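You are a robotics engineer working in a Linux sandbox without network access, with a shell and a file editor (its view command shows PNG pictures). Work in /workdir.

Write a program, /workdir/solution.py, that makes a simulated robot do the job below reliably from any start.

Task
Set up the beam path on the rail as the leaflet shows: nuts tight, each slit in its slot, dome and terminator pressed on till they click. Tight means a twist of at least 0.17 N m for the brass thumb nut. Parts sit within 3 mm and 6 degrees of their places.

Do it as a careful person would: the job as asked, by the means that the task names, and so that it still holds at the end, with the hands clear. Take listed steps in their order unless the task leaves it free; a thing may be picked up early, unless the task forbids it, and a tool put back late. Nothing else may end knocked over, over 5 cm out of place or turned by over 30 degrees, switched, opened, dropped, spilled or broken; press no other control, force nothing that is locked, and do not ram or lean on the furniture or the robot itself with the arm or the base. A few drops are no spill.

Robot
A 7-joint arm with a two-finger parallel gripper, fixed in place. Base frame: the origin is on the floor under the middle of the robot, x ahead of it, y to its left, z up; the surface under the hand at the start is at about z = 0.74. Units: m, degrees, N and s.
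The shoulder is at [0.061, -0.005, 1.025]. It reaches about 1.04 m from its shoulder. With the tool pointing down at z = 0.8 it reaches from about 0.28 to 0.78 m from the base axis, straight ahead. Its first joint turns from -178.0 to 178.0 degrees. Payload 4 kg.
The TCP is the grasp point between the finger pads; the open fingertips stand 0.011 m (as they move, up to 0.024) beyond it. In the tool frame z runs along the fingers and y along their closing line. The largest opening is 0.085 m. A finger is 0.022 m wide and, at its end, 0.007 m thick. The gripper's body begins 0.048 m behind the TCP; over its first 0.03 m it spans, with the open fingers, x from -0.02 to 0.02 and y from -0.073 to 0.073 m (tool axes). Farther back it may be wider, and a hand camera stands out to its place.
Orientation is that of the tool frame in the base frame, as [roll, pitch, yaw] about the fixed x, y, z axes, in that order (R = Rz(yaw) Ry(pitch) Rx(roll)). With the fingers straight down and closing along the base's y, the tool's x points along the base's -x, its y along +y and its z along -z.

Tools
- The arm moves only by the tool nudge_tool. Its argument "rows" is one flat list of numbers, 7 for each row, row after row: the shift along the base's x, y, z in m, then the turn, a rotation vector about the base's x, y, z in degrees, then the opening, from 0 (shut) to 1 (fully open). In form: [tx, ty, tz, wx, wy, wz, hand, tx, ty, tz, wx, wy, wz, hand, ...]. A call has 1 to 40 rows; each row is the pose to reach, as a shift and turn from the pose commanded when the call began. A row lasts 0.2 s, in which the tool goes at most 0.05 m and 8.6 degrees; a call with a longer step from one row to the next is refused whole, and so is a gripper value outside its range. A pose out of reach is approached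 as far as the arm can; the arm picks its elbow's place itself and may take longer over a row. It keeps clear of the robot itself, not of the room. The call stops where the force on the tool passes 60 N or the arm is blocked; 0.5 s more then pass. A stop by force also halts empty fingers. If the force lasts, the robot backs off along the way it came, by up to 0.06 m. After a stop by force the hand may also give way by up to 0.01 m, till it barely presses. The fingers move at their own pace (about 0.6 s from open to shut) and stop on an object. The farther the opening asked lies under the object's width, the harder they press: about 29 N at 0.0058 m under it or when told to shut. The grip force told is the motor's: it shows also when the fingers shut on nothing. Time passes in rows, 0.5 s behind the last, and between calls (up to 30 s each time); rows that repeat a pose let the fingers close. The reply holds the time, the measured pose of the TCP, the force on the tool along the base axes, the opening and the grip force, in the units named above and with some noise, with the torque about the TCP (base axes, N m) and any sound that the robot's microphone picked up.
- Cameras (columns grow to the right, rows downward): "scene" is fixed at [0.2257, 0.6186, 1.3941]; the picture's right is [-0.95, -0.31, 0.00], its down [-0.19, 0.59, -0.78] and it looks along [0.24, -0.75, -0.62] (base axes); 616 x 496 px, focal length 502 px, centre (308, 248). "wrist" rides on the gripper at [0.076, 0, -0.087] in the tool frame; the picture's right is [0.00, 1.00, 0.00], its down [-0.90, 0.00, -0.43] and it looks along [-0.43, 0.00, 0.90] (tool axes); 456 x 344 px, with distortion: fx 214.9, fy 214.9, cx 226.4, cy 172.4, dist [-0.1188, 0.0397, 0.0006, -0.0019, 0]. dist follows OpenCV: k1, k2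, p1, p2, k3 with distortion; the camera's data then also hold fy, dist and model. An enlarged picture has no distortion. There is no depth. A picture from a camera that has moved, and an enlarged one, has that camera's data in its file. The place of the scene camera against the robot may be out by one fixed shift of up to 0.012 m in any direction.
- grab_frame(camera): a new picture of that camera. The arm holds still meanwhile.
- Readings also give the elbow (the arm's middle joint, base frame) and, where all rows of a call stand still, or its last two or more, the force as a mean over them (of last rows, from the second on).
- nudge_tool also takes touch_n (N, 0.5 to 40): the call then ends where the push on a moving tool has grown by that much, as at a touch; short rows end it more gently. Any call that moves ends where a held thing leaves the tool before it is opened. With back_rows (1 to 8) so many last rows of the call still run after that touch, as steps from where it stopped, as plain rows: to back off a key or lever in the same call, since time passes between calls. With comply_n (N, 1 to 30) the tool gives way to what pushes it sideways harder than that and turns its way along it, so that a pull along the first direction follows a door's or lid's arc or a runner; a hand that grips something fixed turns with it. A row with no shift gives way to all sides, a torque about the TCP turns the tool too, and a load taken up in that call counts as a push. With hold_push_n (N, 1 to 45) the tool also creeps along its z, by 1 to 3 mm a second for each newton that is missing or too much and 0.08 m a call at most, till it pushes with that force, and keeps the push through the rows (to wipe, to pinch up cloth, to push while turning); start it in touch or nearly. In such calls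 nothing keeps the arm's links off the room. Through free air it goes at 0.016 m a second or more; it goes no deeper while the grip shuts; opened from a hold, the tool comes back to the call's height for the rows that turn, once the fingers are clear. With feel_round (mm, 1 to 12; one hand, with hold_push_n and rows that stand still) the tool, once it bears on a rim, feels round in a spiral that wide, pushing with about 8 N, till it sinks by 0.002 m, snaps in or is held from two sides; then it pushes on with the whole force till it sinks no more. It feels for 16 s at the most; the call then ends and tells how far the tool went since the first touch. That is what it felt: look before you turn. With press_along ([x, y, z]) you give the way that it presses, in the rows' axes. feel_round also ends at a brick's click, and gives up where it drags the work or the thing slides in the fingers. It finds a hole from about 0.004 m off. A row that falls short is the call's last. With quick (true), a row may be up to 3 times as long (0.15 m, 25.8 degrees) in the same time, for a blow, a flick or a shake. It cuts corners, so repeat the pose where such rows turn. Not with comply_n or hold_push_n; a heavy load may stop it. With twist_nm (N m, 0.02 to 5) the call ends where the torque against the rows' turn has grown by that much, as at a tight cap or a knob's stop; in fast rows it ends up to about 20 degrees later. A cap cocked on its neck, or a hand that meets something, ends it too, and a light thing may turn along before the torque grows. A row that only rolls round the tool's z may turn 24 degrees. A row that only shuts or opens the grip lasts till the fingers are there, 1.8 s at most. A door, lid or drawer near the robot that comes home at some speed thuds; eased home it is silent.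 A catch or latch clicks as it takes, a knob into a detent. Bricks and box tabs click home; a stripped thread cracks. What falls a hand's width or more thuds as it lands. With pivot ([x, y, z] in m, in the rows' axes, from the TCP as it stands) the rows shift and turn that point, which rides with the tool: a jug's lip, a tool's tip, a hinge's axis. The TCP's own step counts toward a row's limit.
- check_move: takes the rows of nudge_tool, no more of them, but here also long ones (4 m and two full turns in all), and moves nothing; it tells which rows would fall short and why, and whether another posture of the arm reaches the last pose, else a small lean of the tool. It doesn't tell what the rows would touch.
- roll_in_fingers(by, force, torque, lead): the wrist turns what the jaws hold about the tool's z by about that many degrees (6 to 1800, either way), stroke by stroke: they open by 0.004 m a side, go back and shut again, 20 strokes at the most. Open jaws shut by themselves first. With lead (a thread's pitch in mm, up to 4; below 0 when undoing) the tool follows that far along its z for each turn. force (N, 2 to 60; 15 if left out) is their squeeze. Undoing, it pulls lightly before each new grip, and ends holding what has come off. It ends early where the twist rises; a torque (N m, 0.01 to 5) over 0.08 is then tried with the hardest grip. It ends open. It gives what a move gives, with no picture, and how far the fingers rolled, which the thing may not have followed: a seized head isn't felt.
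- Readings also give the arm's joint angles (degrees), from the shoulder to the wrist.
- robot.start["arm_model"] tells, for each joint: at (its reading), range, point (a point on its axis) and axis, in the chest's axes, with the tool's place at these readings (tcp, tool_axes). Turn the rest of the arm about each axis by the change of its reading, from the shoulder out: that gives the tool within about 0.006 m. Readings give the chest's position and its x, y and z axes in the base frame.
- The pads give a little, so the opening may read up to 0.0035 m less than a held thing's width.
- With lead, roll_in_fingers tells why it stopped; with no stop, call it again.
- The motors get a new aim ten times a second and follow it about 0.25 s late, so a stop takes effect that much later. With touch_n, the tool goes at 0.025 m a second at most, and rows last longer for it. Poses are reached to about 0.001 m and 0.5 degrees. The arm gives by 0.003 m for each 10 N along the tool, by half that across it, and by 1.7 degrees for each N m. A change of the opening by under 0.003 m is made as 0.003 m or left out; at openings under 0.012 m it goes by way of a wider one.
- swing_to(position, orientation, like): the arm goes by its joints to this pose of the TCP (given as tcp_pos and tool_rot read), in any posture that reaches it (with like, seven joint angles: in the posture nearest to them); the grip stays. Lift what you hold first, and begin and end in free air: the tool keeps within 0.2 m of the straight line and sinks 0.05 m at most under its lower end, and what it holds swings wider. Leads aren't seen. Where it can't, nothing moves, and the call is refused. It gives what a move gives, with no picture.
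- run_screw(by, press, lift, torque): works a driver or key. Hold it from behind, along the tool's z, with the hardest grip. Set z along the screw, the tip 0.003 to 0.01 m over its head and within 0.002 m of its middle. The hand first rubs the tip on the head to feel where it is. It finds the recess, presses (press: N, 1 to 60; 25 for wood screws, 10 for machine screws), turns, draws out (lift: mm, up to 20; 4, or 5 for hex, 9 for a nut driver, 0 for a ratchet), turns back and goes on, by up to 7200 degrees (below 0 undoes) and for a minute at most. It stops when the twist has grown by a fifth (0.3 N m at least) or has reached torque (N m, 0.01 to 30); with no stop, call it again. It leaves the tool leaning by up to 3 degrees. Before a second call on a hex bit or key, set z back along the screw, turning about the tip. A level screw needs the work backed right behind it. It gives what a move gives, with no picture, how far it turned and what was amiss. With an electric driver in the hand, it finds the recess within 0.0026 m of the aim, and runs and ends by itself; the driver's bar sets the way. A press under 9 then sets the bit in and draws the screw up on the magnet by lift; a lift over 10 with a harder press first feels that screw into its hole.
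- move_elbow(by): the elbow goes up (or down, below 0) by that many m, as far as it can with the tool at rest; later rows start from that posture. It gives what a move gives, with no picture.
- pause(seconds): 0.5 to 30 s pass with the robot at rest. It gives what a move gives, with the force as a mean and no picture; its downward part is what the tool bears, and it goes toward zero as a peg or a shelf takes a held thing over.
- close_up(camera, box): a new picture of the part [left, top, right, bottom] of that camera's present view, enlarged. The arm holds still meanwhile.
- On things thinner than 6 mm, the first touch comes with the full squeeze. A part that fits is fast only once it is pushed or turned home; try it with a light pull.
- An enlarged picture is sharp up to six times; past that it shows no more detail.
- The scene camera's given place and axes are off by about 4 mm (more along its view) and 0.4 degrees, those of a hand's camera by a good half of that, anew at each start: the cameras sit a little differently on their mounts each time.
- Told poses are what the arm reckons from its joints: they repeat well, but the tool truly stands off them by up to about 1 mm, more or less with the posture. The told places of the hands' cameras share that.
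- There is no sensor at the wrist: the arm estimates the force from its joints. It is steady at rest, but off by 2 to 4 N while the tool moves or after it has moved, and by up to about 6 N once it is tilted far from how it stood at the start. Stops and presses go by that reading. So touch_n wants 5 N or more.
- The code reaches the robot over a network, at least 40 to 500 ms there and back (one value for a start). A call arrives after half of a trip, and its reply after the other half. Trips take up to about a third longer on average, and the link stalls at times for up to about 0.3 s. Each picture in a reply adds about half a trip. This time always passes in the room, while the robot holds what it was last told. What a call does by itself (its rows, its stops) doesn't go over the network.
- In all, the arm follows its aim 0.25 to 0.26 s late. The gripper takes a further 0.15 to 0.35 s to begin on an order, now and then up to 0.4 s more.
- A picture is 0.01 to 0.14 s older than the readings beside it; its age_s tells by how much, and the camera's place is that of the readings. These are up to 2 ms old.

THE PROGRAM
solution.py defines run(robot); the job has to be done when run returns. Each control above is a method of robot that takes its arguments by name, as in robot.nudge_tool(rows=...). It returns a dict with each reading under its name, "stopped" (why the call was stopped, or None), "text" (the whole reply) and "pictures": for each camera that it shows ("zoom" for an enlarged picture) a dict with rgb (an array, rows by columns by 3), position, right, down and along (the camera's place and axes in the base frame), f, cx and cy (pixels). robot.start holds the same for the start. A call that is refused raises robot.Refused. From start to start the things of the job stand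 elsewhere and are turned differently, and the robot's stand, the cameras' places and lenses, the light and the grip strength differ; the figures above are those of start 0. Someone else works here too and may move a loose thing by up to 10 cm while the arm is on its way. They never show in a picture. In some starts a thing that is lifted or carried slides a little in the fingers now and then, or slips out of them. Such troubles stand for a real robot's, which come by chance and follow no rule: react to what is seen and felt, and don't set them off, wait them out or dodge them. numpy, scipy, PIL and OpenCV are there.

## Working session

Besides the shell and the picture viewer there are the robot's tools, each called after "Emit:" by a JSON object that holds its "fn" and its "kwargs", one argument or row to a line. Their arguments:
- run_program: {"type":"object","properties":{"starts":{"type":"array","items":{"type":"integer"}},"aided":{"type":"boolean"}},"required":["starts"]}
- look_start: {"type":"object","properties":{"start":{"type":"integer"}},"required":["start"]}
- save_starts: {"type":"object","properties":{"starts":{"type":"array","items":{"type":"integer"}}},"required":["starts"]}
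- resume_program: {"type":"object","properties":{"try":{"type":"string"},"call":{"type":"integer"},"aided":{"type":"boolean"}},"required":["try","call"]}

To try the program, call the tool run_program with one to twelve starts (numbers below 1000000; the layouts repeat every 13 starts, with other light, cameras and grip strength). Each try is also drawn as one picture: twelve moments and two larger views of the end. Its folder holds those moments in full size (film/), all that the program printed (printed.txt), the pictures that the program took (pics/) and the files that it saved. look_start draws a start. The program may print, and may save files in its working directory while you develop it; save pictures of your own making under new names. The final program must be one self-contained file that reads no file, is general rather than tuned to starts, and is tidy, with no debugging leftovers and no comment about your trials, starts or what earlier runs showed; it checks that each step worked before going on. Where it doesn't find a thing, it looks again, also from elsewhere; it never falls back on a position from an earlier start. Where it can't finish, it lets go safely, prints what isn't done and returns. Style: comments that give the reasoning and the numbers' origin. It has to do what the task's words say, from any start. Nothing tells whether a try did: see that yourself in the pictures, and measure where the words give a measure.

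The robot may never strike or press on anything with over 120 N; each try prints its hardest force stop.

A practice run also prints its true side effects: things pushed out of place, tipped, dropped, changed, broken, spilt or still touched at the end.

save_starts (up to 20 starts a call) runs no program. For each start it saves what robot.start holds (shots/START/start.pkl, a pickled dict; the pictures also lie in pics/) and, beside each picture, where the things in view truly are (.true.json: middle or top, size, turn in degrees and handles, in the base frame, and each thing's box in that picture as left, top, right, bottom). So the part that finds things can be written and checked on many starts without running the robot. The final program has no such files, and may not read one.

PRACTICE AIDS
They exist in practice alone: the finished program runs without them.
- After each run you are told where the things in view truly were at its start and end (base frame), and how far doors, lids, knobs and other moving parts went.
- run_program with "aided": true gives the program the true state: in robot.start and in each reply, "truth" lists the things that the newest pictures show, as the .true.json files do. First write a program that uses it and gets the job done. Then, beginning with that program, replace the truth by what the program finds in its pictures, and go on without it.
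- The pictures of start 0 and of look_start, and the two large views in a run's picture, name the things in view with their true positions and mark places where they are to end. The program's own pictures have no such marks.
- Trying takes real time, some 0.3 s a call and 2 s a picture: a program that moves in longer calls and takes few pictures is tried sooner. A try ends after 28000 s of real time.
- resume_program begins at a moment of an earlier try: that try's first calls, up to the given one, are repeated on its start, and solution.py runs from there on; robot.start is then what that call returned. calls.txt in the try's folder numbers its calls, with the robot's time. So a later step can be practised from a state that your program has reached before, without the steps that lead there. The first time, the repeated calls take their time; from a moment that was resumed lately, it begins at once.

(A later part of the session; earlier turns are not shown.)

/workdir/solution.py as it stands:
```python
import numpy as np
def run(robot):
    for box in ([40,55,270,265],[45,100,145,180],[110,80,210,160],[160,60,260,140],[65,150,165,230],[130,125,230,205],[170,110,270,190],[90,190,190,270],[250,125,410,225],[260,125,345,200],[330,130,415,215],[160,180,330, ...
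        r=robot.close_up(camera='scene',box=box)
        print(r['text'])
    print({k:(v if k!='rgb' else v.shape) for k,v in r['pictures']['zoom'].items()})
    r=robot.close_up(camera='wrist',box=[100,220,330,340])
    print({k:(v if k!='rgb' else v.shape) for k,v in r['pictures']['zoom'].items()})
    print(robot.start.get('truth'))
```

```bash
cd /workdir; ls -R runs | head -80; cat runs/002_start0/calls.txt; head -30 runs/002_start0/printed.txt
```

```text
runs:
002_start0

runs/002_start0:
calls.txt
film
film.png
pics
printed.txt
solution.py

runs/002_start0/film:
00_0s.png
01_0s.png
02_0s.png
03_0s.png
04_0s.png
05_0s.png
06_2s.png
07_2s.png
08_2s.png
09_2s.png
10_2s.png
11_2s.png

runs/002_start0/pics:
000_scene.json
000_scene.png
000_wrist.json
000_wrist.png
001_zoom.json
001_zoom.png
002_zoom.json
002_zoom.png
003_zoom.json
003_zoom.png
004_zoom.json
004_zoom.png
005_zoom.json
005_zoom.png
006_zoom.json
006_zoom.png
007_zoom.json
007_zoom.png
008_zoom.json
008_zoom.png
009_zoom.json
009_zoom.png
010_zoom.json
010_zoom.png
011_zoom.json
011_zoom.png
012_zoom.json
012_zoom.png
013_zoom.json
013_zoom.png
014_zoom.json
014_zoom.png
015_zoom.json
015_zoom.png
016_zoom.json
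016_zoom.png
017_zoom.json
017_zoom.png
018_zoom.json
018_zoom.png
019_zoom.json
019_zoom.png
1 0.1 s close_up
2 0.2 s close_up
3 0.3 s close_up
4 0.4 s close_up
5 0.5 s close_up
6 0.6 s close_up
7 0.7 s close_up
8 0.8 s close_up
9 0.9 s close_up
10 1.1 s close_up
11 1.2 s close_up
12 1.3 s close_up
13 1.4 s close_up
14 1.5 s close_up
15 1.6 s close_up
16 1.7 s close_up
17 1.9 s close_up
18 2.0 s close_up
19 2.1 s close_up
2.36 times; it has an f, cx and cy of its own
6.16 times; it has an f, cx and cy of its own
6.16 times; it has an f, cx and cy of its own
6.16 times; it has an f, cx and cy of its own
6.16 times; it has an f, cx and cy of its own
6.16 times; it has an f, cx and cy of its own
6.16 times; it has an f, cx and cy of its own
6.16 times; it has an f, cx and cy of its own
3.85 times; it has an f, cx and cy of its own
6.61 times; it has an f, cx and cy of its own
5.83 times; it has an f, cx and cy of its own
3.20 times; it has an f, cx and cy of its own
2.57 times; it has an f, cx and cy of its own
5.83 times; it has an f, cx and cy of its own
6.16 times; it has an f, cx and cy of its own
5.51 times; it has an f, cx and cy of its own
4.96 times; it has an f, cx and cy of its own
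7.09 times; it has an f, cx and cy of its own
{'position': array([0.2257, 0.6186, 1.3941]), 'right': array([-0.9513, -0.3083,  0.    ]), 'down': array([-0.1913,  0.5905, -0.7841]), 'along': array([ 0.2417, -0.7459, -0.6207]), 'f': 3553.9, 'cx': 1073.3, 'cy': -49.6, 'age_s': 0.076, 'rgb': (496, 616, 3)}
{'position': array([ 0.3986, -0.1396,  1.0857]), 'right': array([ 0.001 ,  1.    , -0.0017]), 'down': array([ 9.034e-01, -1.000e-04,  4.287e-01]), 'along': array([ 0.4287, -0.002 , -0.9034]), 'f': 392.2, 'cx': 249.7, 'cy': -6.8, 'age_s': 0.024, 'rgb': (347, 456, 3)}
[{'name': 'alignment rail', 'centre': [0.577, -0.126, 0.788], 'size': [0.435, 0.125, 0.097], 'yaw': -94.0, 'tilt': 0, 'foot_top_z': [0.74, 0.837]}, {'name': 'silver slit holder', 'centre': [0.43, 0.26, 0.772], 'size': [0.096, 0.11, 0.048], 'yaw': -90.0, 'tilt': 0, 'foot_top_z': [0.748, 0.796]}, {'name': 'sample stage', 'centre': [0.439, 0.157, 0.762], 'size': [0.047, 0.128, 0.029], 'yaw': -90.0, 'tilt': 0, 'foot_top_z': [0.748, 0.777]}, {'name': 'teal slit holder', 'centre': [0.58, 0.26, 0.772], 'size': [0.096, 0.11, 0.048], 'yaw': -90.0, 'tilt': 0, 'foot_top_z': [0.748, 0.796]}, {'name': 'strip detector', 'centre': [0.58, 0.156, 0.783], 'size': [0.046, 0.11, 0.07], 'yaw': -90.0, 'tilt': 0, 'foot_top_z': [0.748, 0.818]}, {'name': 'brass scatter screen', 'centre': [0.523, 0.208, 0.774], 'size': [0.01, 0.067, 0.05], 'yaw': -90.0, 'tilt': 2, 'foot_top_z': [0.748, 0.8]}, {'name': 'orange foil cassette', 'centre': [0.573, -0.379, 0.763], 'size': [0.016, 0.03, 0.046], 'yaw': 19.0, 'tilt': 0, 'foot_top_z': [0.74, 0.786]}, {'name': 'red divergence slit', 'centre': [0.59, -0.487, 0.755], 'size': [0.009, 0.03, 0.046], 'yaw': -125.0, 'tilt': 90, 'foot_top_z': [0.74, 0.77]}, {'name': 'yellow beam mask', 'centre': [0.502, -0.559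, 0.771], 'size': [0.009, 0.03, 0.046], 'yaw': -111.0, 'tilt': 0, 'foot_top_z': [0.748, 0.794]}, {'name': 'blue guard slit', 'centre': [0.651, -0.422, 0.763], 'size': [0.009, 0.03, 0.046], 'yaw': -134.0, 'tilt': 0, 'foot_top_z': [0.74, 0.786]}, {'name': 'green receiving slit', 'centre': [0.549, -0.564, 0.771], 'size': [0.009, 0.03, 0.046], 'yaw': -172.0, 'tilt': 0, 'foot_top_z': [0.748, 0.794]}, {'name': 'white beta filter', 'centre': [0.609, -0.435, 0.763], 'size': [0.009, 0.03, 0.046], 'yaw': 134.0, 'tilt': 0, 'foot_top_z': [0.74, 0.786]}, {'name': 'purple attenuator', 'centre': [0.477, -0.49, 0.774], 'size': [0.009, 0.03, 0.046], 'yaw': -90.0, 'tilt': 0, 'foot_top_z': [0.751, 0.797]}, {'name': 'orange foil cassette', 'centre': [0.477, -0.45, 0.774], 'size': [0.016, 0.03, 0.046], 'yaw': -90.0, 'tilt': 0, 'foot_top_z': [0.751, 0.797]}, {'name': 'pink powder mount', 'centre': [0.441, -0.355, 0.751], 'size': [0.036, 0.035, 0.014], 'yaw': -71.0, 'tilt': 15, 'foot_top_z': [0.738, 0.764]}, {'name': 'brass thumb nut', 'centre': [0.331, -0.424, 0.749], 'size': [0.025, 0.025, 0.015], 'yaw': -72.0, 'tilt': 11, 'foot_top_z': [0.738, 0.759]}]
```

View /workdir/runs/002_start0/pics/001_zoom.png

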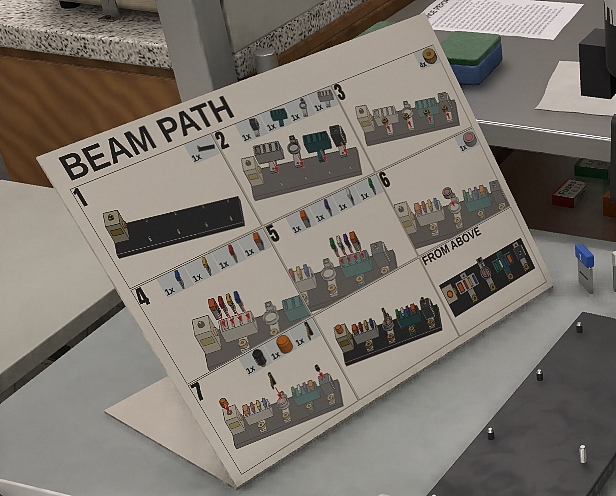

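View /workdir/runs/002_start0/pics/003_zoom.png

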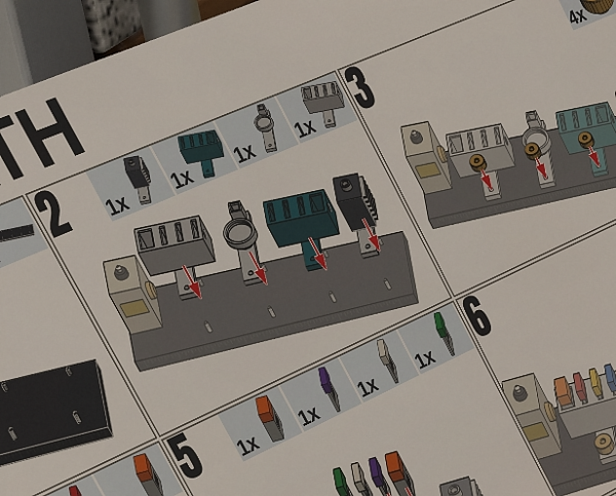

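View /workdir/runs/002_start0/pics/009_zoom.png

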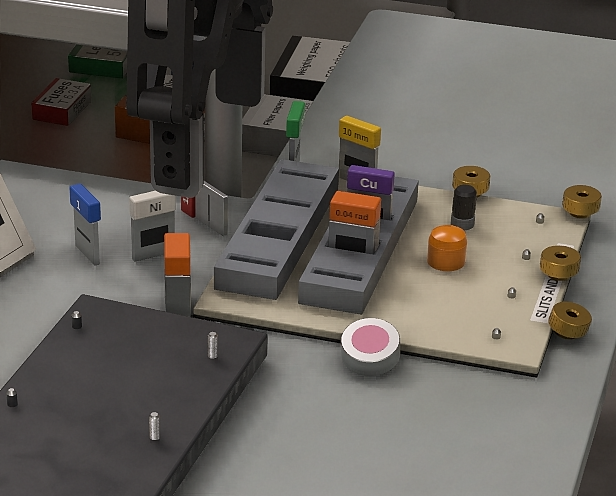

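View /workdir/runs/002_start0/pics/013_zoom.png

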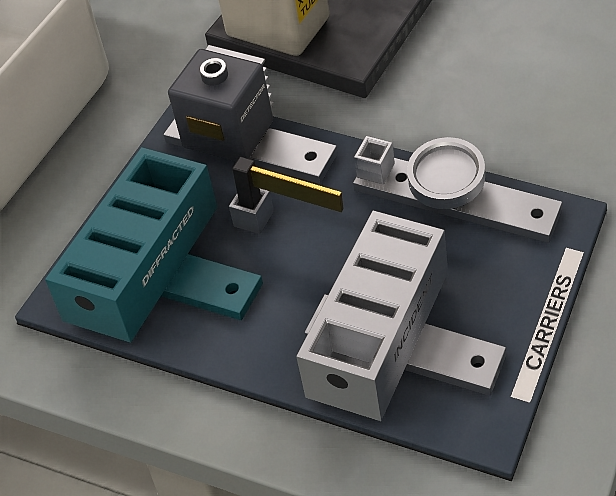

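```bash
cd /workdir; cat > lib.py <<'E'
import numpy as np, cv2, json, pickle
from scipy.spatial.transform import Rotation as Rot
def ray(c,u,v):
    if 'dist' in c and c['dist'] is not None:
        K=np.array([[c['f'],0,c['cx']],[0,c.get('fy',c['f']),c['cy']],[0,0,1]])
        x,y=cv2.undistortPointsIter(np.array([[[u,v]]],float),K,np.array(c['dist'],float),None,None,(3,50,1e-9))[0,0]
    else: x,y=(u-c['cx'])/c['f'],(v-c['cy'])/c['f']
    d=x*np.array(c['right'])+y*np.array(c['down'])+np.array(c['along'])
    return np.array(c['position']),d/np.linalg.norm(d)
def onz(c,u,v,z):
    p,d=ray(c,u,v); return p+d*(z-p[2])/d[2]
def proj(c,P):
    P=np.asarray(P,float)-np.array(c['position'])
    x=P@np.array(c['right']);y=P@np.array(c['down']);z=P@np.array(c['along'])
    x=x/z;y=y/z
    if 'dist' in c and c['dist'] is not None:
        k1,k2,p1,p2,k3=c['dist'];r=x*x+y*y;g=1+k1*r+k2*r*r+k3*r**3
        x,y=x*g+2*p1*x*y+p2*(r+2*x*x),y*g+p1*(r+2*y*y)+2*p2*x*y
    return np.stack([x*c['f']+c['cx'],y*c.get('fy',c['f'])+c['cy']],-1)
def load(path):
    c=json.load(open(path+'.json'));c['rgb']=cv2.imread(path+'.png')[...,::-1].copy();return c
def tri(rays):
    A=np.zeros((3,3));b=np.zeros(3)
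    for p,d in rays:
        M=np.eye(3)-np.outer(d,d);A+=M;b+=M@p
    return np.linalg.solve(A,b)
E
python - <<'E'
from lib import *
c=load('runs/002_start0/pics/001_zoom')
a=onz(c,237,487,0.74);b=onz(c,553,288,0.74);print(a,b,np.linalg.norm(a-b))
# top corners: same along coordinate
e=(b-a)/np.linalg.norm(b-a)
for (u,v),q in (((36,158),a),((424,14),b)):
    p,d=ray(c,u,v);t=((q-p)@e)/(d@e);print(p+t*d)
E
python - <<'E'
import cv2,numpy as np
ims=[cv2.imread(f'/workdir/shots/{s}/pics/000_scene.png') for s in range(1,13)]
print([i.shape for i in ims])
for k in range(2):
    cv2.imwrite(f'/workdir/pics/m{k}.png',np.vstack([np.hstack(ims[6*k:6*k+3]),np.hstack(ims[6*k+3:6*k+6])]))
E
```

```text
[ 0.82120935 -0.01149292  0.74      ] [ 0.69066977 -0.40722039  0.74      ] 0.4167023110628446
[ 0.96853599 -0.06009192  1.00001929]
[ 0.83203815 -0.45385392  1.00391176]
[(496, 616, 3), (496, 616, 3), (496, 616, 3), (496, 616, 3), (496, 616, 3), (496, 616, 3), (496, 616, 3), (496, 616, 3), (496, 616, 3), (496, 616, 3), (496, 616, 3), (496, 616, 3)]
```

View /workdir/pics/m0.png

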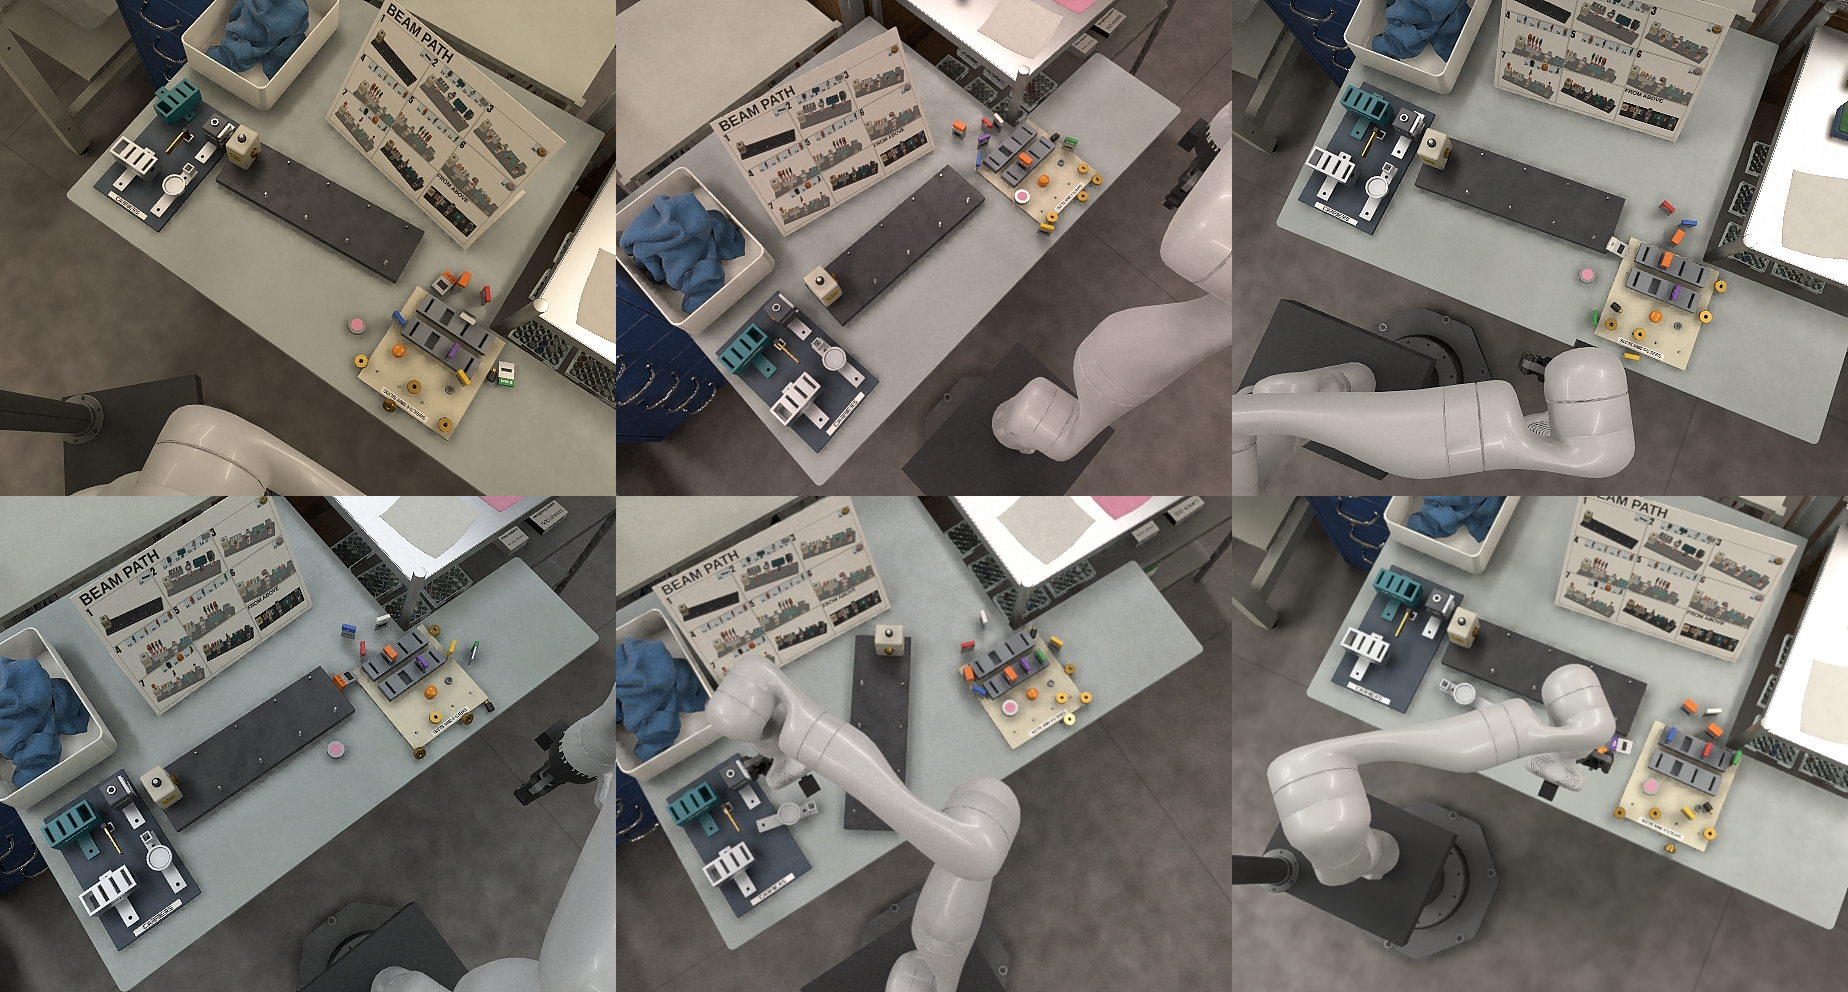

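View /workdir/pics/m1.png

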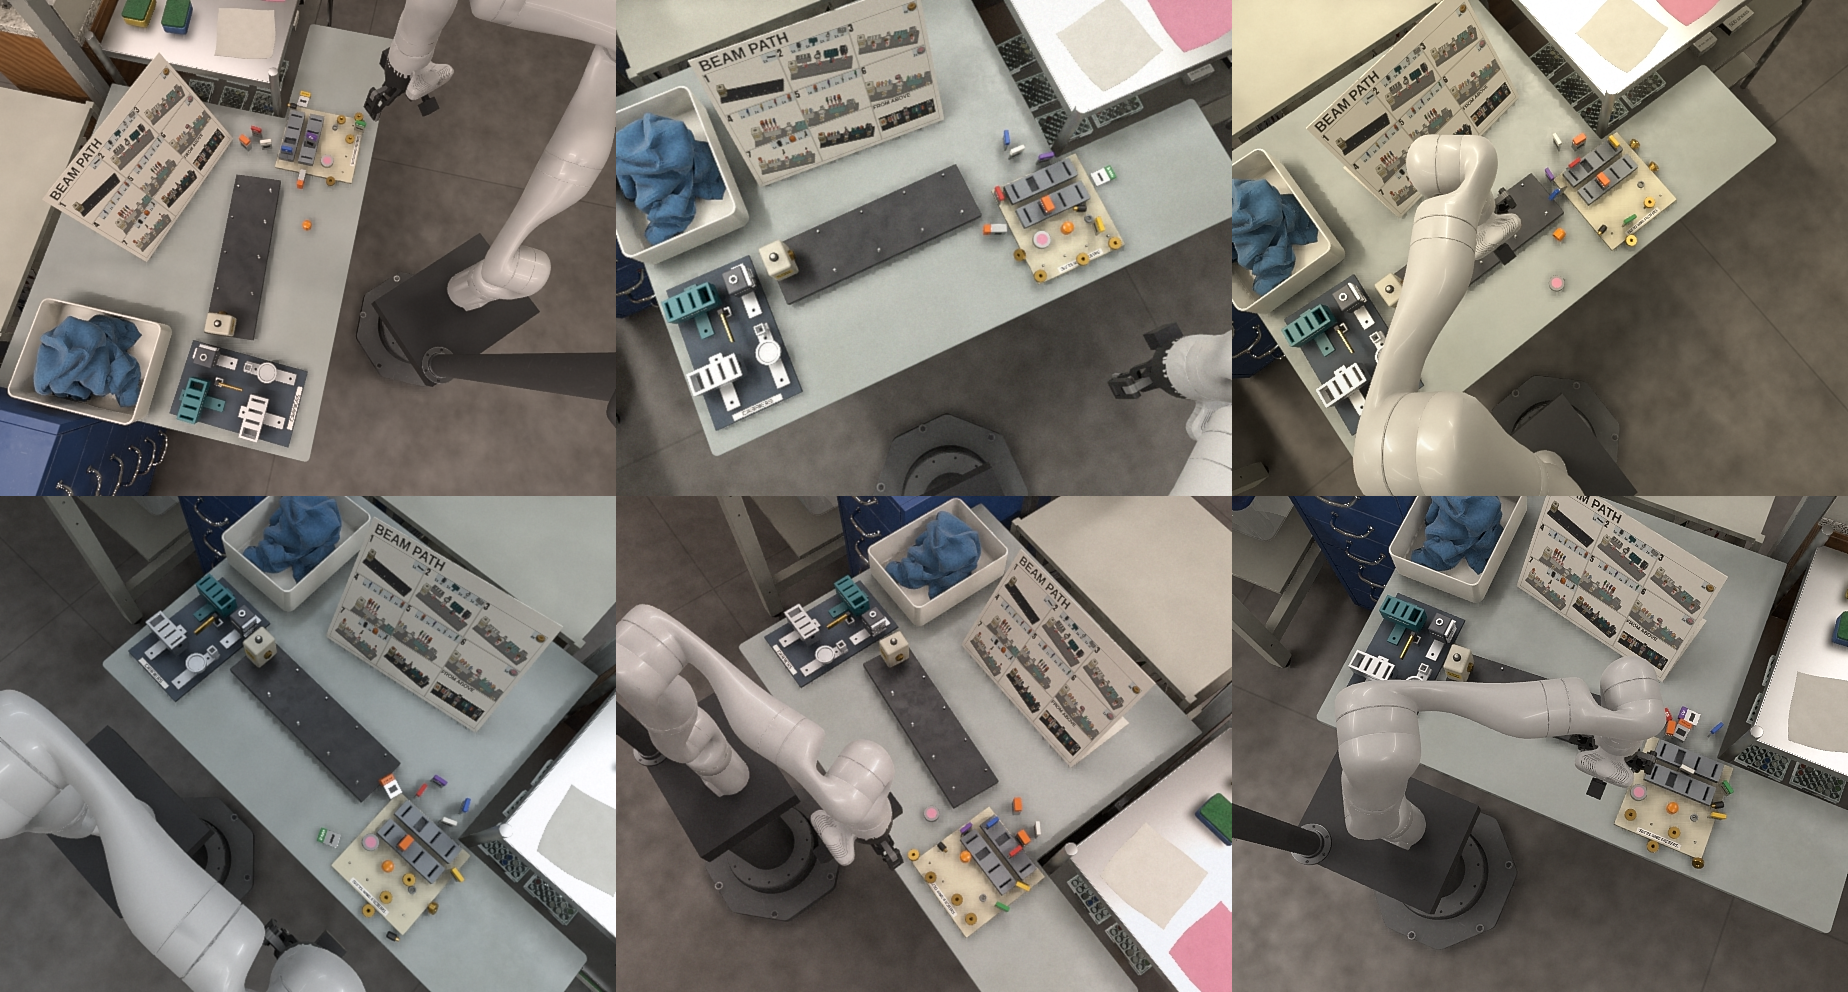

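```bash
cd /workdir; mkdir -p dev; cat > dev/mini.py <<'E'
import numpy as np, cv2, pickle
from scipy.spatial.transform import Rotation as Rot
DOWN=np.diag([-1.,1,-1])
CAM_P=np.array([0.076,0,-0.087]); CAM_R=np.array([[0,1,0],[-0.9034,0,-0.4287],[-0.4287,0,0.9034]]).T
def Rz(a): return Rot.from_euler('z',a,degrees=True).as_matrix()
def Ry(a): return Rot.from_euler('y',a,degrees=True).as_matrix()
def Rx(a): return Rot.from_euler('x',a,degrees=True).as_matrix()
class Arm:
    def __init__(s,robot):
        s.r=robot; s.last=robot.start; s.sync(); s.g=robot.start['grip_width']/0.085
    def sync(s):
        s.p=np.array(s.last['tcp_pos']); s.R=Rot.from_euler('xyz',s.last['tool_rot'],degrees=True).as_matrix()
    def rows(s,p,R,g,step,ang,hold=0):
        dp=np.array(p)-s.p; w=Rot.from_matrix(R@s.R.T).as_rotvec(degrees=True)
        n=max(1,int(np.ceil(max(np.linalg.norm(dp)/step,np.linalg.norm(w)/ang))))
        out=[]
        for i in list(range(1,n+1))+[n]*hold: out+=list(dp*i/n)+list(w*i/n)+[g]
        return [float(x) for x in out]
    def go(s,p=None,R=None,g=None,step=0.04,ang=8,hold=0,**kw):
        p=s.p if p is None else np.array(p,float); R=s.R if R is None else R; g=s.g if g is None else g
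        s.last=s.r.nudge_tool(rows=s.rows(p,R,g,step,ang,hold),**kw); s.p=p; s.R=R; s.g=g
        if s.last['stopped']: print('STOP',s.last['stopped']); s.sync()
        return s.last
    def look_pose(s,target,dist,az,el):
        a=np.array([np.cos(np.radians(az))*np.cos(np.radians(el)),np.sin(np.radians(az))*np.cos(np.radians(el)),-np.sin(np.radians(el))])
        right=np.array([-np.sin(np.radians(az)),np.cos(np.radians(az)),0]); down=np.cross(a,right)
        R=np.stack([right,down,a],1)@CAM_R.T
        return np.array(target)-a*dist-R@CAM_P,R
    def zoom(s,P,size,cam=None):
        R=s.R@CAM_R; q=(np.array(P)-(s.p+s.R@CAM_P))@R
        x,y=q[:2]/q[2]; r=x*x+y*y; k=1-0.1188*r+0.0397*r*r
        u,v=226.4+215*x*k,172.4+215*y*k; h=215*size/2/np.linalg.norm(q)
        return s.r.close_up(camera='wrist',box=[float(max(0,u-h*456/344)),float(max(0,v-h)),float(min(456,u+h*456/344)),float(min(344,v+h))])
E
cat dev/mini.py > solution.py; cat >> solution.py <<'E'
def run(robot):
    A=Arm(robot)
    a=np.array([0.821,-0.0115,0.74]);b=np.array([0.6907,-0.407,0.74]);up=np.array([0.145,-0.048,0.262])
    n=np.cross(up,b-a);n/=np.linalg.norm(n); 
    if n[0]>0:n=-n
    print(n)
    for j,v in enumerate((0.72,0.44,0.16)):
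        for i,u in enumerate((0.18,0.5,0.82)):
            T=a+(b-a)*u+up*v
            p,R=A.look_pose(T,0.22,-18,42)
            r=A.go(p,R,hold=2)
            if i==j==0: print(r['text'], r.keys(), r['pictures'].keys())
            A.zoom(T,0.105)
E
```

```text
(no output)
```

Emit:
{"fn": "run_program", "kwargs": {
  "starts": [0]
}}

```text
start 0: the program ran to its end; ended at 21 s after 18 calls; force stops 0; side effects: none; picture: runs/003_start0/film.png
truly, at the start (base frame, m): alignment rail middle [0.577, -0.126, 0.788], turned -94.0 degrees; silver slit holder middle [0.43, 0.26, 0.772], turned -90.0 degrees; sample stage middle [0.439, 0.157, 0.762], turned -90.0 degrees; teal slit holder middle [0.58, 0.26, 0.772], turned -90.0 degrees; strip detector middle [0.58, 0.156, 0.783], turned -90.0 degrees; brass scatter screen middle [0.523, 0.208, 0.774], turned -90.0 degrees; orange foil cassette middle [0.573, -0.379, 0.763], turned 19.0 degrees; red divergence slit middle [0.59, -0.487, 0.755], turned -125.0 degrees; yellow beam mask middle [0.502, -0.559, 0.771], turned -111.0 degrees; blue guard slit middle [0.651, -0.422, 0.763], turned -134.0 degrees; green receiving slit middle [0.549, -0.564, 0.771], turned -172.0 degrees; white beta filter middle [0.609, -0.435, 0.763], turned 134.0 degrees; purple attenuator middle [0.477, -0.49, 0.774], turned -90.0 degrees; orange foil cassette middle [0.477, -0.45, 0.774], turned -90.0 degrees; pink powder mount middle [0.441, -0.355, 0.751], turned -71.0 degrees; brass thumb nut middle [0.331, -0.424, 0.749], turned -72.0 degrees
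truly, at the end (base frame, m): alignment rail middle [0.577, -0.126, 0.788], turned -94.0 degrees; silver slit holder middle [0.43, 0.26, 0.772], turned -90.0 degrees; sample stage middle [0.439, 0.157, 0.762], turned -90.0 degrees; teal slit holder middle [0.58, 0.26, 0.772], turned -90.0 degrees; strip detector middle [0.58, 0.156, 0.783], turned -90.0 degrees; brass scatter screen middle [0.523, 0.208, 0.774], turned -90.0 degrees; orange foil cassette middle [0.573, -0.379, 0.763], turned 19.0 degrees; red divergence slit middle [0.59, -0.487, 0.755], turned -125.0 degrees; yellow beam mask middle [0.502, -0.559, 0.771], turned -111.0 degrees; blue guard slit middle [0.651, -0.422, 0.763], turned -134.0 degrees; green receiving slit middle [0.549, -0.564, 0.771], turned -172.0 degrees; white beta filter middle [0.609, -0.435, 0.763], turned 134.0 degrees; purple attenuator middle [0.477, -0.49, 0.774], turned -90.0 degrees; orange foil cassette middle [0.477, -0.45, 0.774], turned -90.0 degrees; pink powder mount middle [0.441, -0.355, 0.751], turned -71.0 degrees; brass thumb nut middle [0.331, -0.424, 0.749], turned -72.0 degrees
[-0.82053148  0.27032933  0.50363692]
clock: 4.0
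tcp_pos: [0.8223, -0.1011, 1.0223]
tool_rot: [-180.0, 21.2, 163.2]
force: [0.6, 1.3, -0.2]
moment: [-0.21, -0.09, -0.16]
grip_width: 0.085
grasp_force: 0.1
joint angles: [7.5, 65.9, 95.1, 26.9, -84.8, 92.4, -175.3]
elbow: [0.445, 0.039, 1.1909]
out of reach, approached as far as the arm can: row 10 (row 10: joint 7 at its end (1 is at the shoulder); short by 0.023 m and 2.0 degrees)
joints allow a turn about the tool's z of: [0.0, -350.0]
chest position: [0.0001, -0.0, 1.0247]
chest axes: [[1.0, 0.0, 0.0], [0.0, 1.0, 0.0], [0.0, 0.0, 1.0]] dict_keys(['stopped', 'text', 'clock', 'tcp_pos', 'tool_rot', 'force', 'moment', 'grip_width', 'grasp_force', 'joint angles', 'elbow', 'out of reach, approached as far as the arm can', "joints allow a turn about the tool's z of", 'chest position', 'chest axes', 'pictures']) dict_keys([])
```

```bash
cd /workdir; cat > dev/mont.py <<'E'
import sys,cv2,numpy as np
# usage: mont.py out cols scale files...
out,cols,sc=sys.argv[1],int(sys.argv[2]),float(sys.argv[3])
ims=[cv2.imread(f) for f in sys.argv[4:]]
ims=[cv2.resize(i,None,fx=sc,fy=sc,interpolation=cv2.INTER_CUBIC if sc>1 else cv2.INTER_AREA) for i in ims]
h=max(i.shape[0] for i in ims);w=max(i.shape[1] for i in ims)
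rows=(len(ims)+cols-1)//cols
M=np.zeros((rows*h,cols*w,3),np.uint8)
for k,i in enumerate(ims):
    M[k//cols*h:k//cols*h+i.shape[0],k%cols*w:k%cols*w+i.shape[1]]=i
    cv2.putText(M,sys.argv[4+k].split('/')[-1][:-4],(k%cols*w+3,k//cols*h+12),0,0.4,(0,255,255),1)
cv2.imwrite(out,M)
E
python dev/mont.py pics/m.png 3 1.4 runs/003_start0/pics/*zoom.png
```

```text
(no output)
```

View /workdir/pics/m.png

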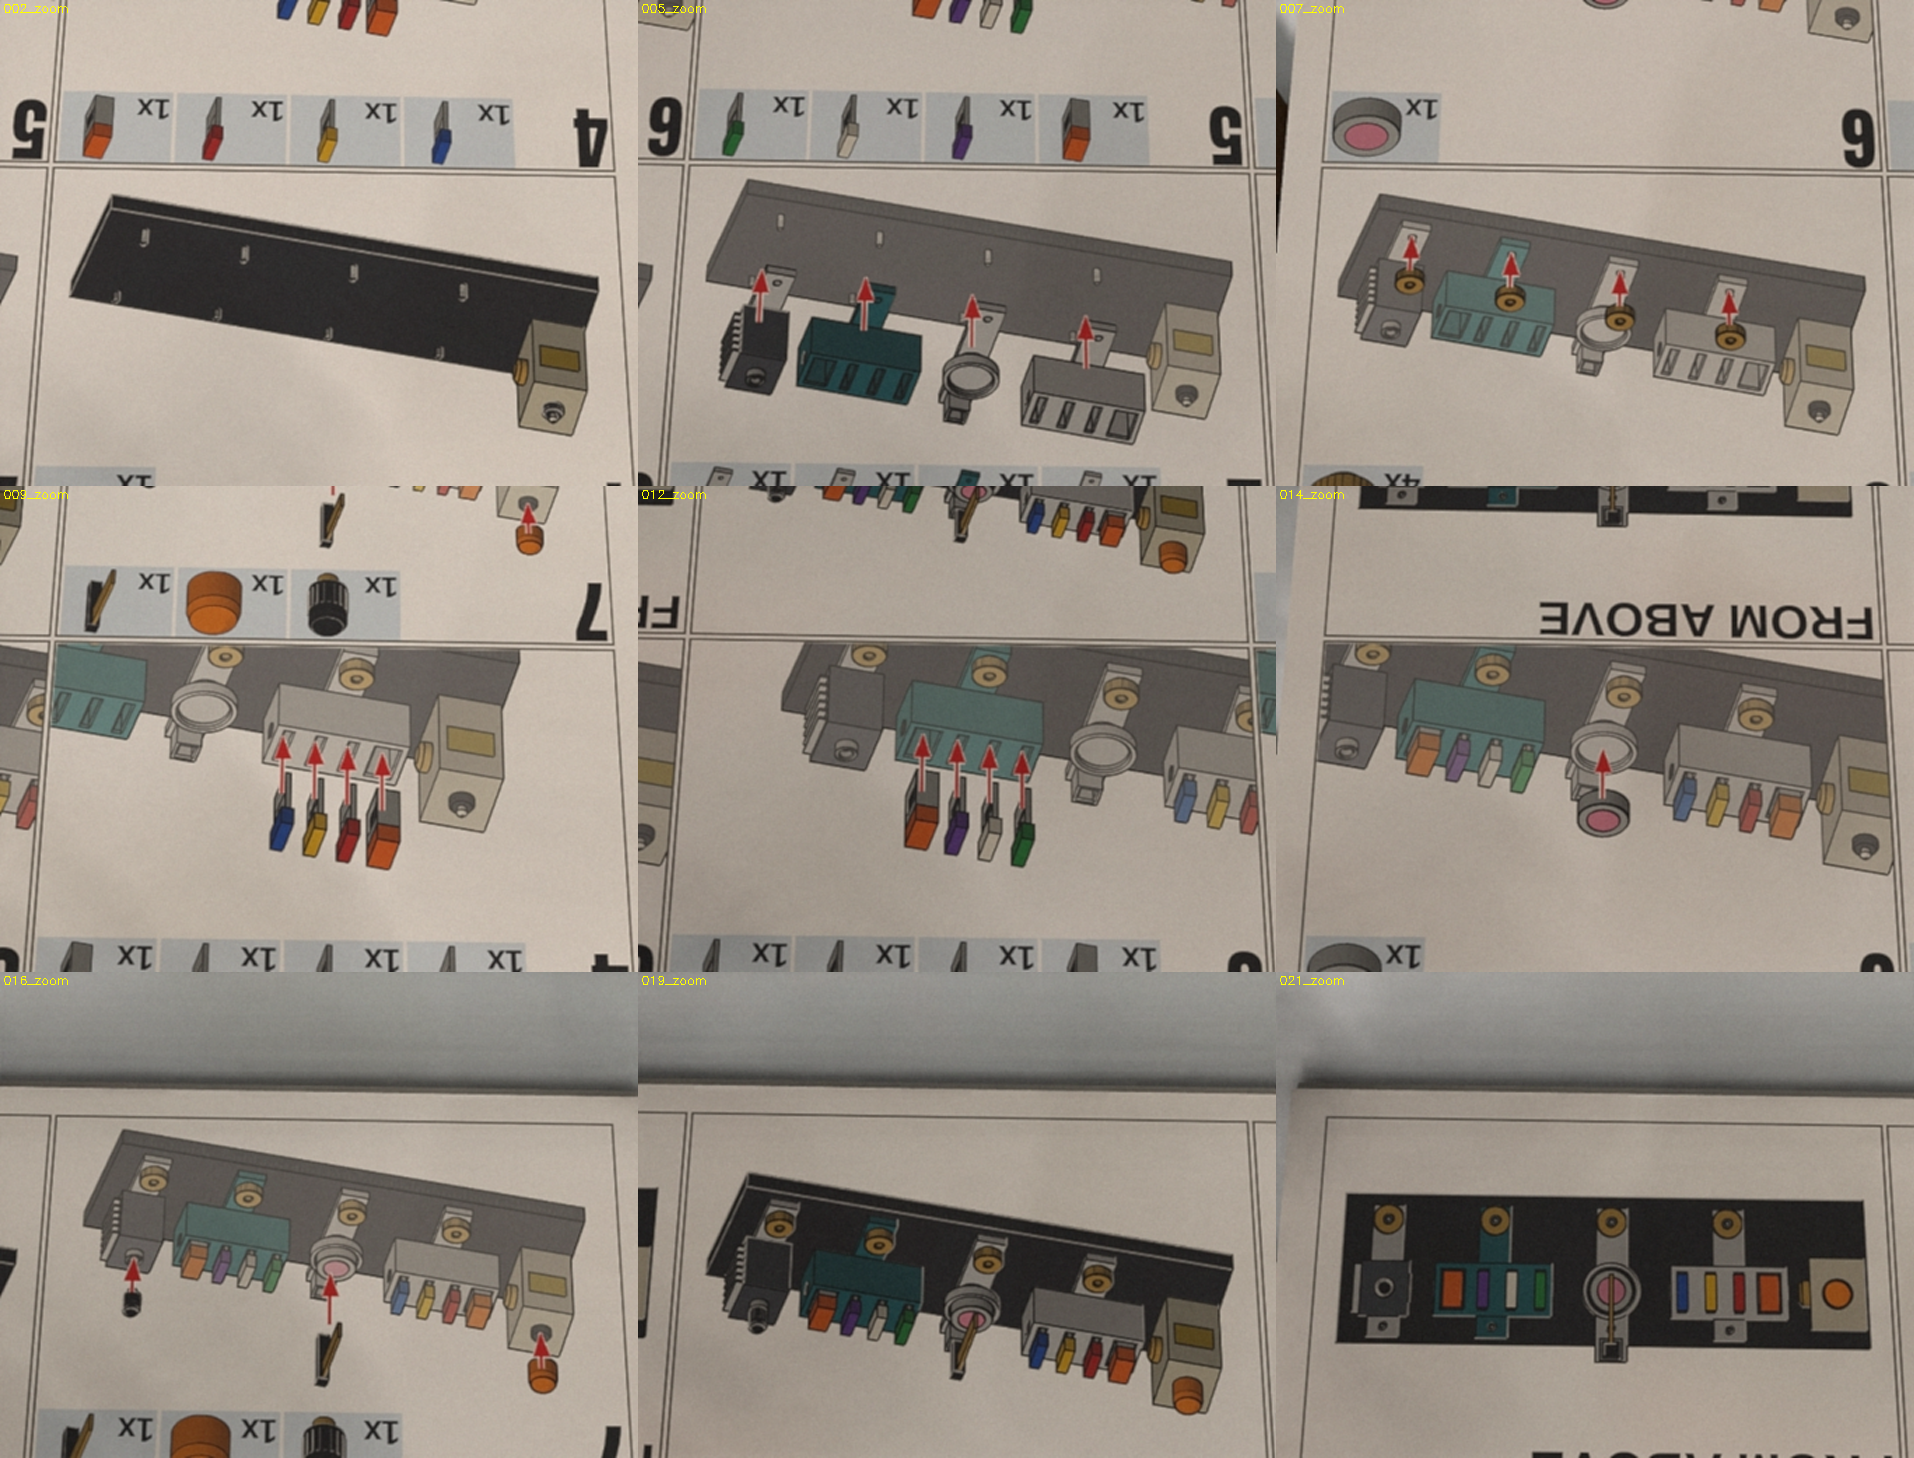

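```bash
cd /workdir; cat dev/mini.py > solution.py; cat >> solution.py <<'E'
def run(robot):
    A=Arm(robot)
    def view(T,d,az,el,sizes,extra=()):
        p,R=A.look_pose(T,d,az,el)
        r=A.go(p,R,hold=2)
        print(T,az,el,r['tcp_pos'],r['joint angles'],r.get('out of reach, approached as far as the arm can'))
        for s in sizes:
            if s: A.zoom(T,s)
            else: robot.grab_frame(camera='wrist')
        for P,s in extra: A.zoom(P,s)
    S=[0.44,0.26,0.772];G=[0.44,0.157,0.762];T=[0.58,0.26,0.772];D=[0.58,0.156,0.783];B=[0.523,0.208,0.774]
    ex=[(S,0.125),(G,0.115),(T,0.125),(D,0.125),(B,0.07)]
    for az,el in ((0,60),(80,55),(170,65),(260,55)):
        view([0.51,0.21,0.77],0.27,az,el,[0],ex)
    A.go(A.p+[0,0,0.05])
    e=np.array([np.cos(np.radians(-94)),np.sin(np.radians(-94)),0]);c=np.array([0.577,-0.126,0.755])
    for az,el in ((260,60),(170,65),(80,60),(0,55)):
        view(c,0.3,az,el,[0],[(c-e*0.18+[0,0,0.04],0.13),(c-e*0.06,0.15),(c+e*0.13,0.15)])
    for az,el in ((0,60),(60,65)):
        view([0.45,-0.42,0.76],0.42,az,el,[0],[([0.5,-0.48,0.76],0.3)])
E
```

```text
(no output)
```

Emit:
{"fn": "run_program", "kwargs": {
  "starts": [0]
}}

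```text
start 0: the program ran to its end; ended at 36 s after 55 calls; force stops 0; side effects: none; picture: runs/004_start0/film.png
truly, at the start (base frame, m): alignment rail middle [0.577, -0.126, 0.788], turned -94.0 degrees; silver slit holder middle [0.43, 0.26, 0.772], turned -90.0 degrees; sample stage middle [0.439, 0.157, 0.762], turned -90.0 degrees; teal slit holder middle [0.58, 0.26, 0.772], turned -90.0 degrees; strip detector middle [0.58, 0.156, 0.783], turned -90.0 degrees; brass scatter screen middle [0.523, 0.208, 0.774], turned -90.0 degrees; orange foil cassette middle [0.573, -0.379, 0.763], turned 19.0 degrees; red divergence slit middle [0.59, -0.487, 0.755], turned -125.0 degrees; yellow beam mask middle [0.502, -0.559, 0.771], turned -111.0 degrees; blue guard slit middle [0.651, -0.422, 0.763], turned -134.0 degrees; green receiving slit middle [0.549, -0.564, 0.771], turned -172.0 degrees; white beta filter middle [0.609, -0.435, 0.763], turned 134.0 degrees; purple attenuator middle [0.477, -0.49, 0.774], turned -90.0 degrees; orange foil cassette middle [0.477, -0.45, 0.774], turned -90.0 degrees; pink powder mount middle [0.441, -0.355, 0.751], turned -71.0 degrees; brass thumb nut middle [0.331, -0.424, 0.749], turned -72.0 degrees
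truly, at the end (base frame, m): alignment rail middle [0.577, -0.126, 0.788], turned -94.0 degrees; silver slit holder middle [0.43, 0.26, 0.772], turned -90.0 degrees; sample stage middle [0.439, 0.157, 0.762], turned -90.0 degrees; teal slit holder middle [0.58, 0.26, 0.772], turned -90.0 degrees; strip detector middle [0.58, 0.156, 0.783], turned -90.0 degrees; brass scatter screen middle [0.523, 0.208, 0.774], turned -90.0 degrees; orange foil cassette middle [0.573, -0.379, 0.763], turned 19.0 degrees; red divergence slit middle [0.59, -0.487, 0.755], turned -125.0 degrees; yellow beam mask middle [0.502, -0.559, 0.771], turned -111.0 degrees; blue guard slit middle [0.651, -0.422, 0.763], turned -134.0 degrees; green receiving slit middle [0.549, -0.564, 0.771], turned -172.0 degrees; white beta filter middle [0.609, -0.435, 0.763], turned 134.0 degrees; purple attenuator middle [0.477, -0.49, 0.774], turned -90.0 degrees; orange foil cassette middle [0.477, -0.45, 0.774], turned -90.0 degrees; pink powder mount middle [0.441, -0.355, 0.751], turned -71.0 degrees; brass thumb nut middle [0.331, -0.424, 0.749], turned -72.0 degrees
[0.51, 0.21, 0.77] 0 60 [0.4571, 0.2099, 0.923] [71.6, 36.1, 66.7, 102.3, -36.8, 62.0, -173.2] None
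[0.51, 0.21, 0.77] 80 55 [0.4986, 0.145, 0.9184] [40.0, 29.2, 40.8, 100.5, -33.3, 58.7, -85.2] None
[0.51, 0.21, 0.77] 170 65 [0.5481, 0.2032, 0.9275] [35.3, 35.9, 21.8, 80.4, -13.5, 66.0, -22.0] None
[0.51, 0.21, 0.77] 260 55 [0.5216, 0.2747, 0.9177] [35.5, 41.7, 1.8, 69.9, 5.8, 75.2, 44.0] None
[ 0.577 -0.126  0.755] 260 60 [0.5883, -0.06, 0.9335] [-2.7, 35.6, 2.4, 77.8, 3.3, 67.1, 83.3] None
[ 0.577 -0.126  0.755] 170 65 [0.6274, -0.1351, 0.9395] [-2.5, 42.4, 22.8, 65.8, -16.0, 74.2, 13.9] None
[ 0.577 -0.126  0.755] 80 60 [0.5651, -0.1923, 0.9341] [-1.0, 41.5, 42.6, 76.0, -32.0, 75.7, -54.4] None
[ 0.577 -0.126  0.755] 0 55 [0.4943, -0.1258, 0.9276] [26.8, 32.8, 67.5, 107.0, -43.0, 58.2, -121.9] None
[0.45, -0.42, 0.76] 0 60 [0.3223, -0.4202, 1.0432] [-24.5, 34.2, 65.2, 77.2, -35.2, 87.4, -92.8] None
[0.45, -0.42, 0.76] 60 65 [0.3987, -0.5085, 1.0526] [-42.4, 48.2, 46.7, 38.4, -33.2, 101.5, -50.3] None
```

```bash
cd /workdir; ls runs/004_start0/pics/*.png | xargs -n1 basename | tr '\n' ' '; python dev/mont.py pics/m.png 5 0.85 $(ls runs/004_start0/pics/*zoom.png | head -20)
```

```text
000_scene.png 000_wrist.png 002_wrist.png 003_zoom.png 004_zoom.png 005_zoom.png 006_zoom.png 007_zoom.png 010_wrist.png 011_zoom.png 012_zoom.png 013_zoom.png 014_zoom.png 015_zoom.png 017_wrist.png 018_zoom.png 019_zoom.png 020_zoom.png 021_zoom.png 022_zoom.png 025_wrist.png 026_zoom.png 027_zoom.png 028_zoom.png 029_zoom.png 030_zoom.png 033_wrist.png 034_zoom.png 035_zoom.png 036_zoom.png 039_wrist.png 040_zoom.png 041_zoom.png 042_zoom.png 044_wrist.png 045_zoom.png 046_zoom.png 047_zoom.png 050_wrist.png 051_zoom.png 052_zoom.png 053_zoom.png 055_wrist.png 056_zoom.png 059_wrist.png 060_zoom.png 
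```

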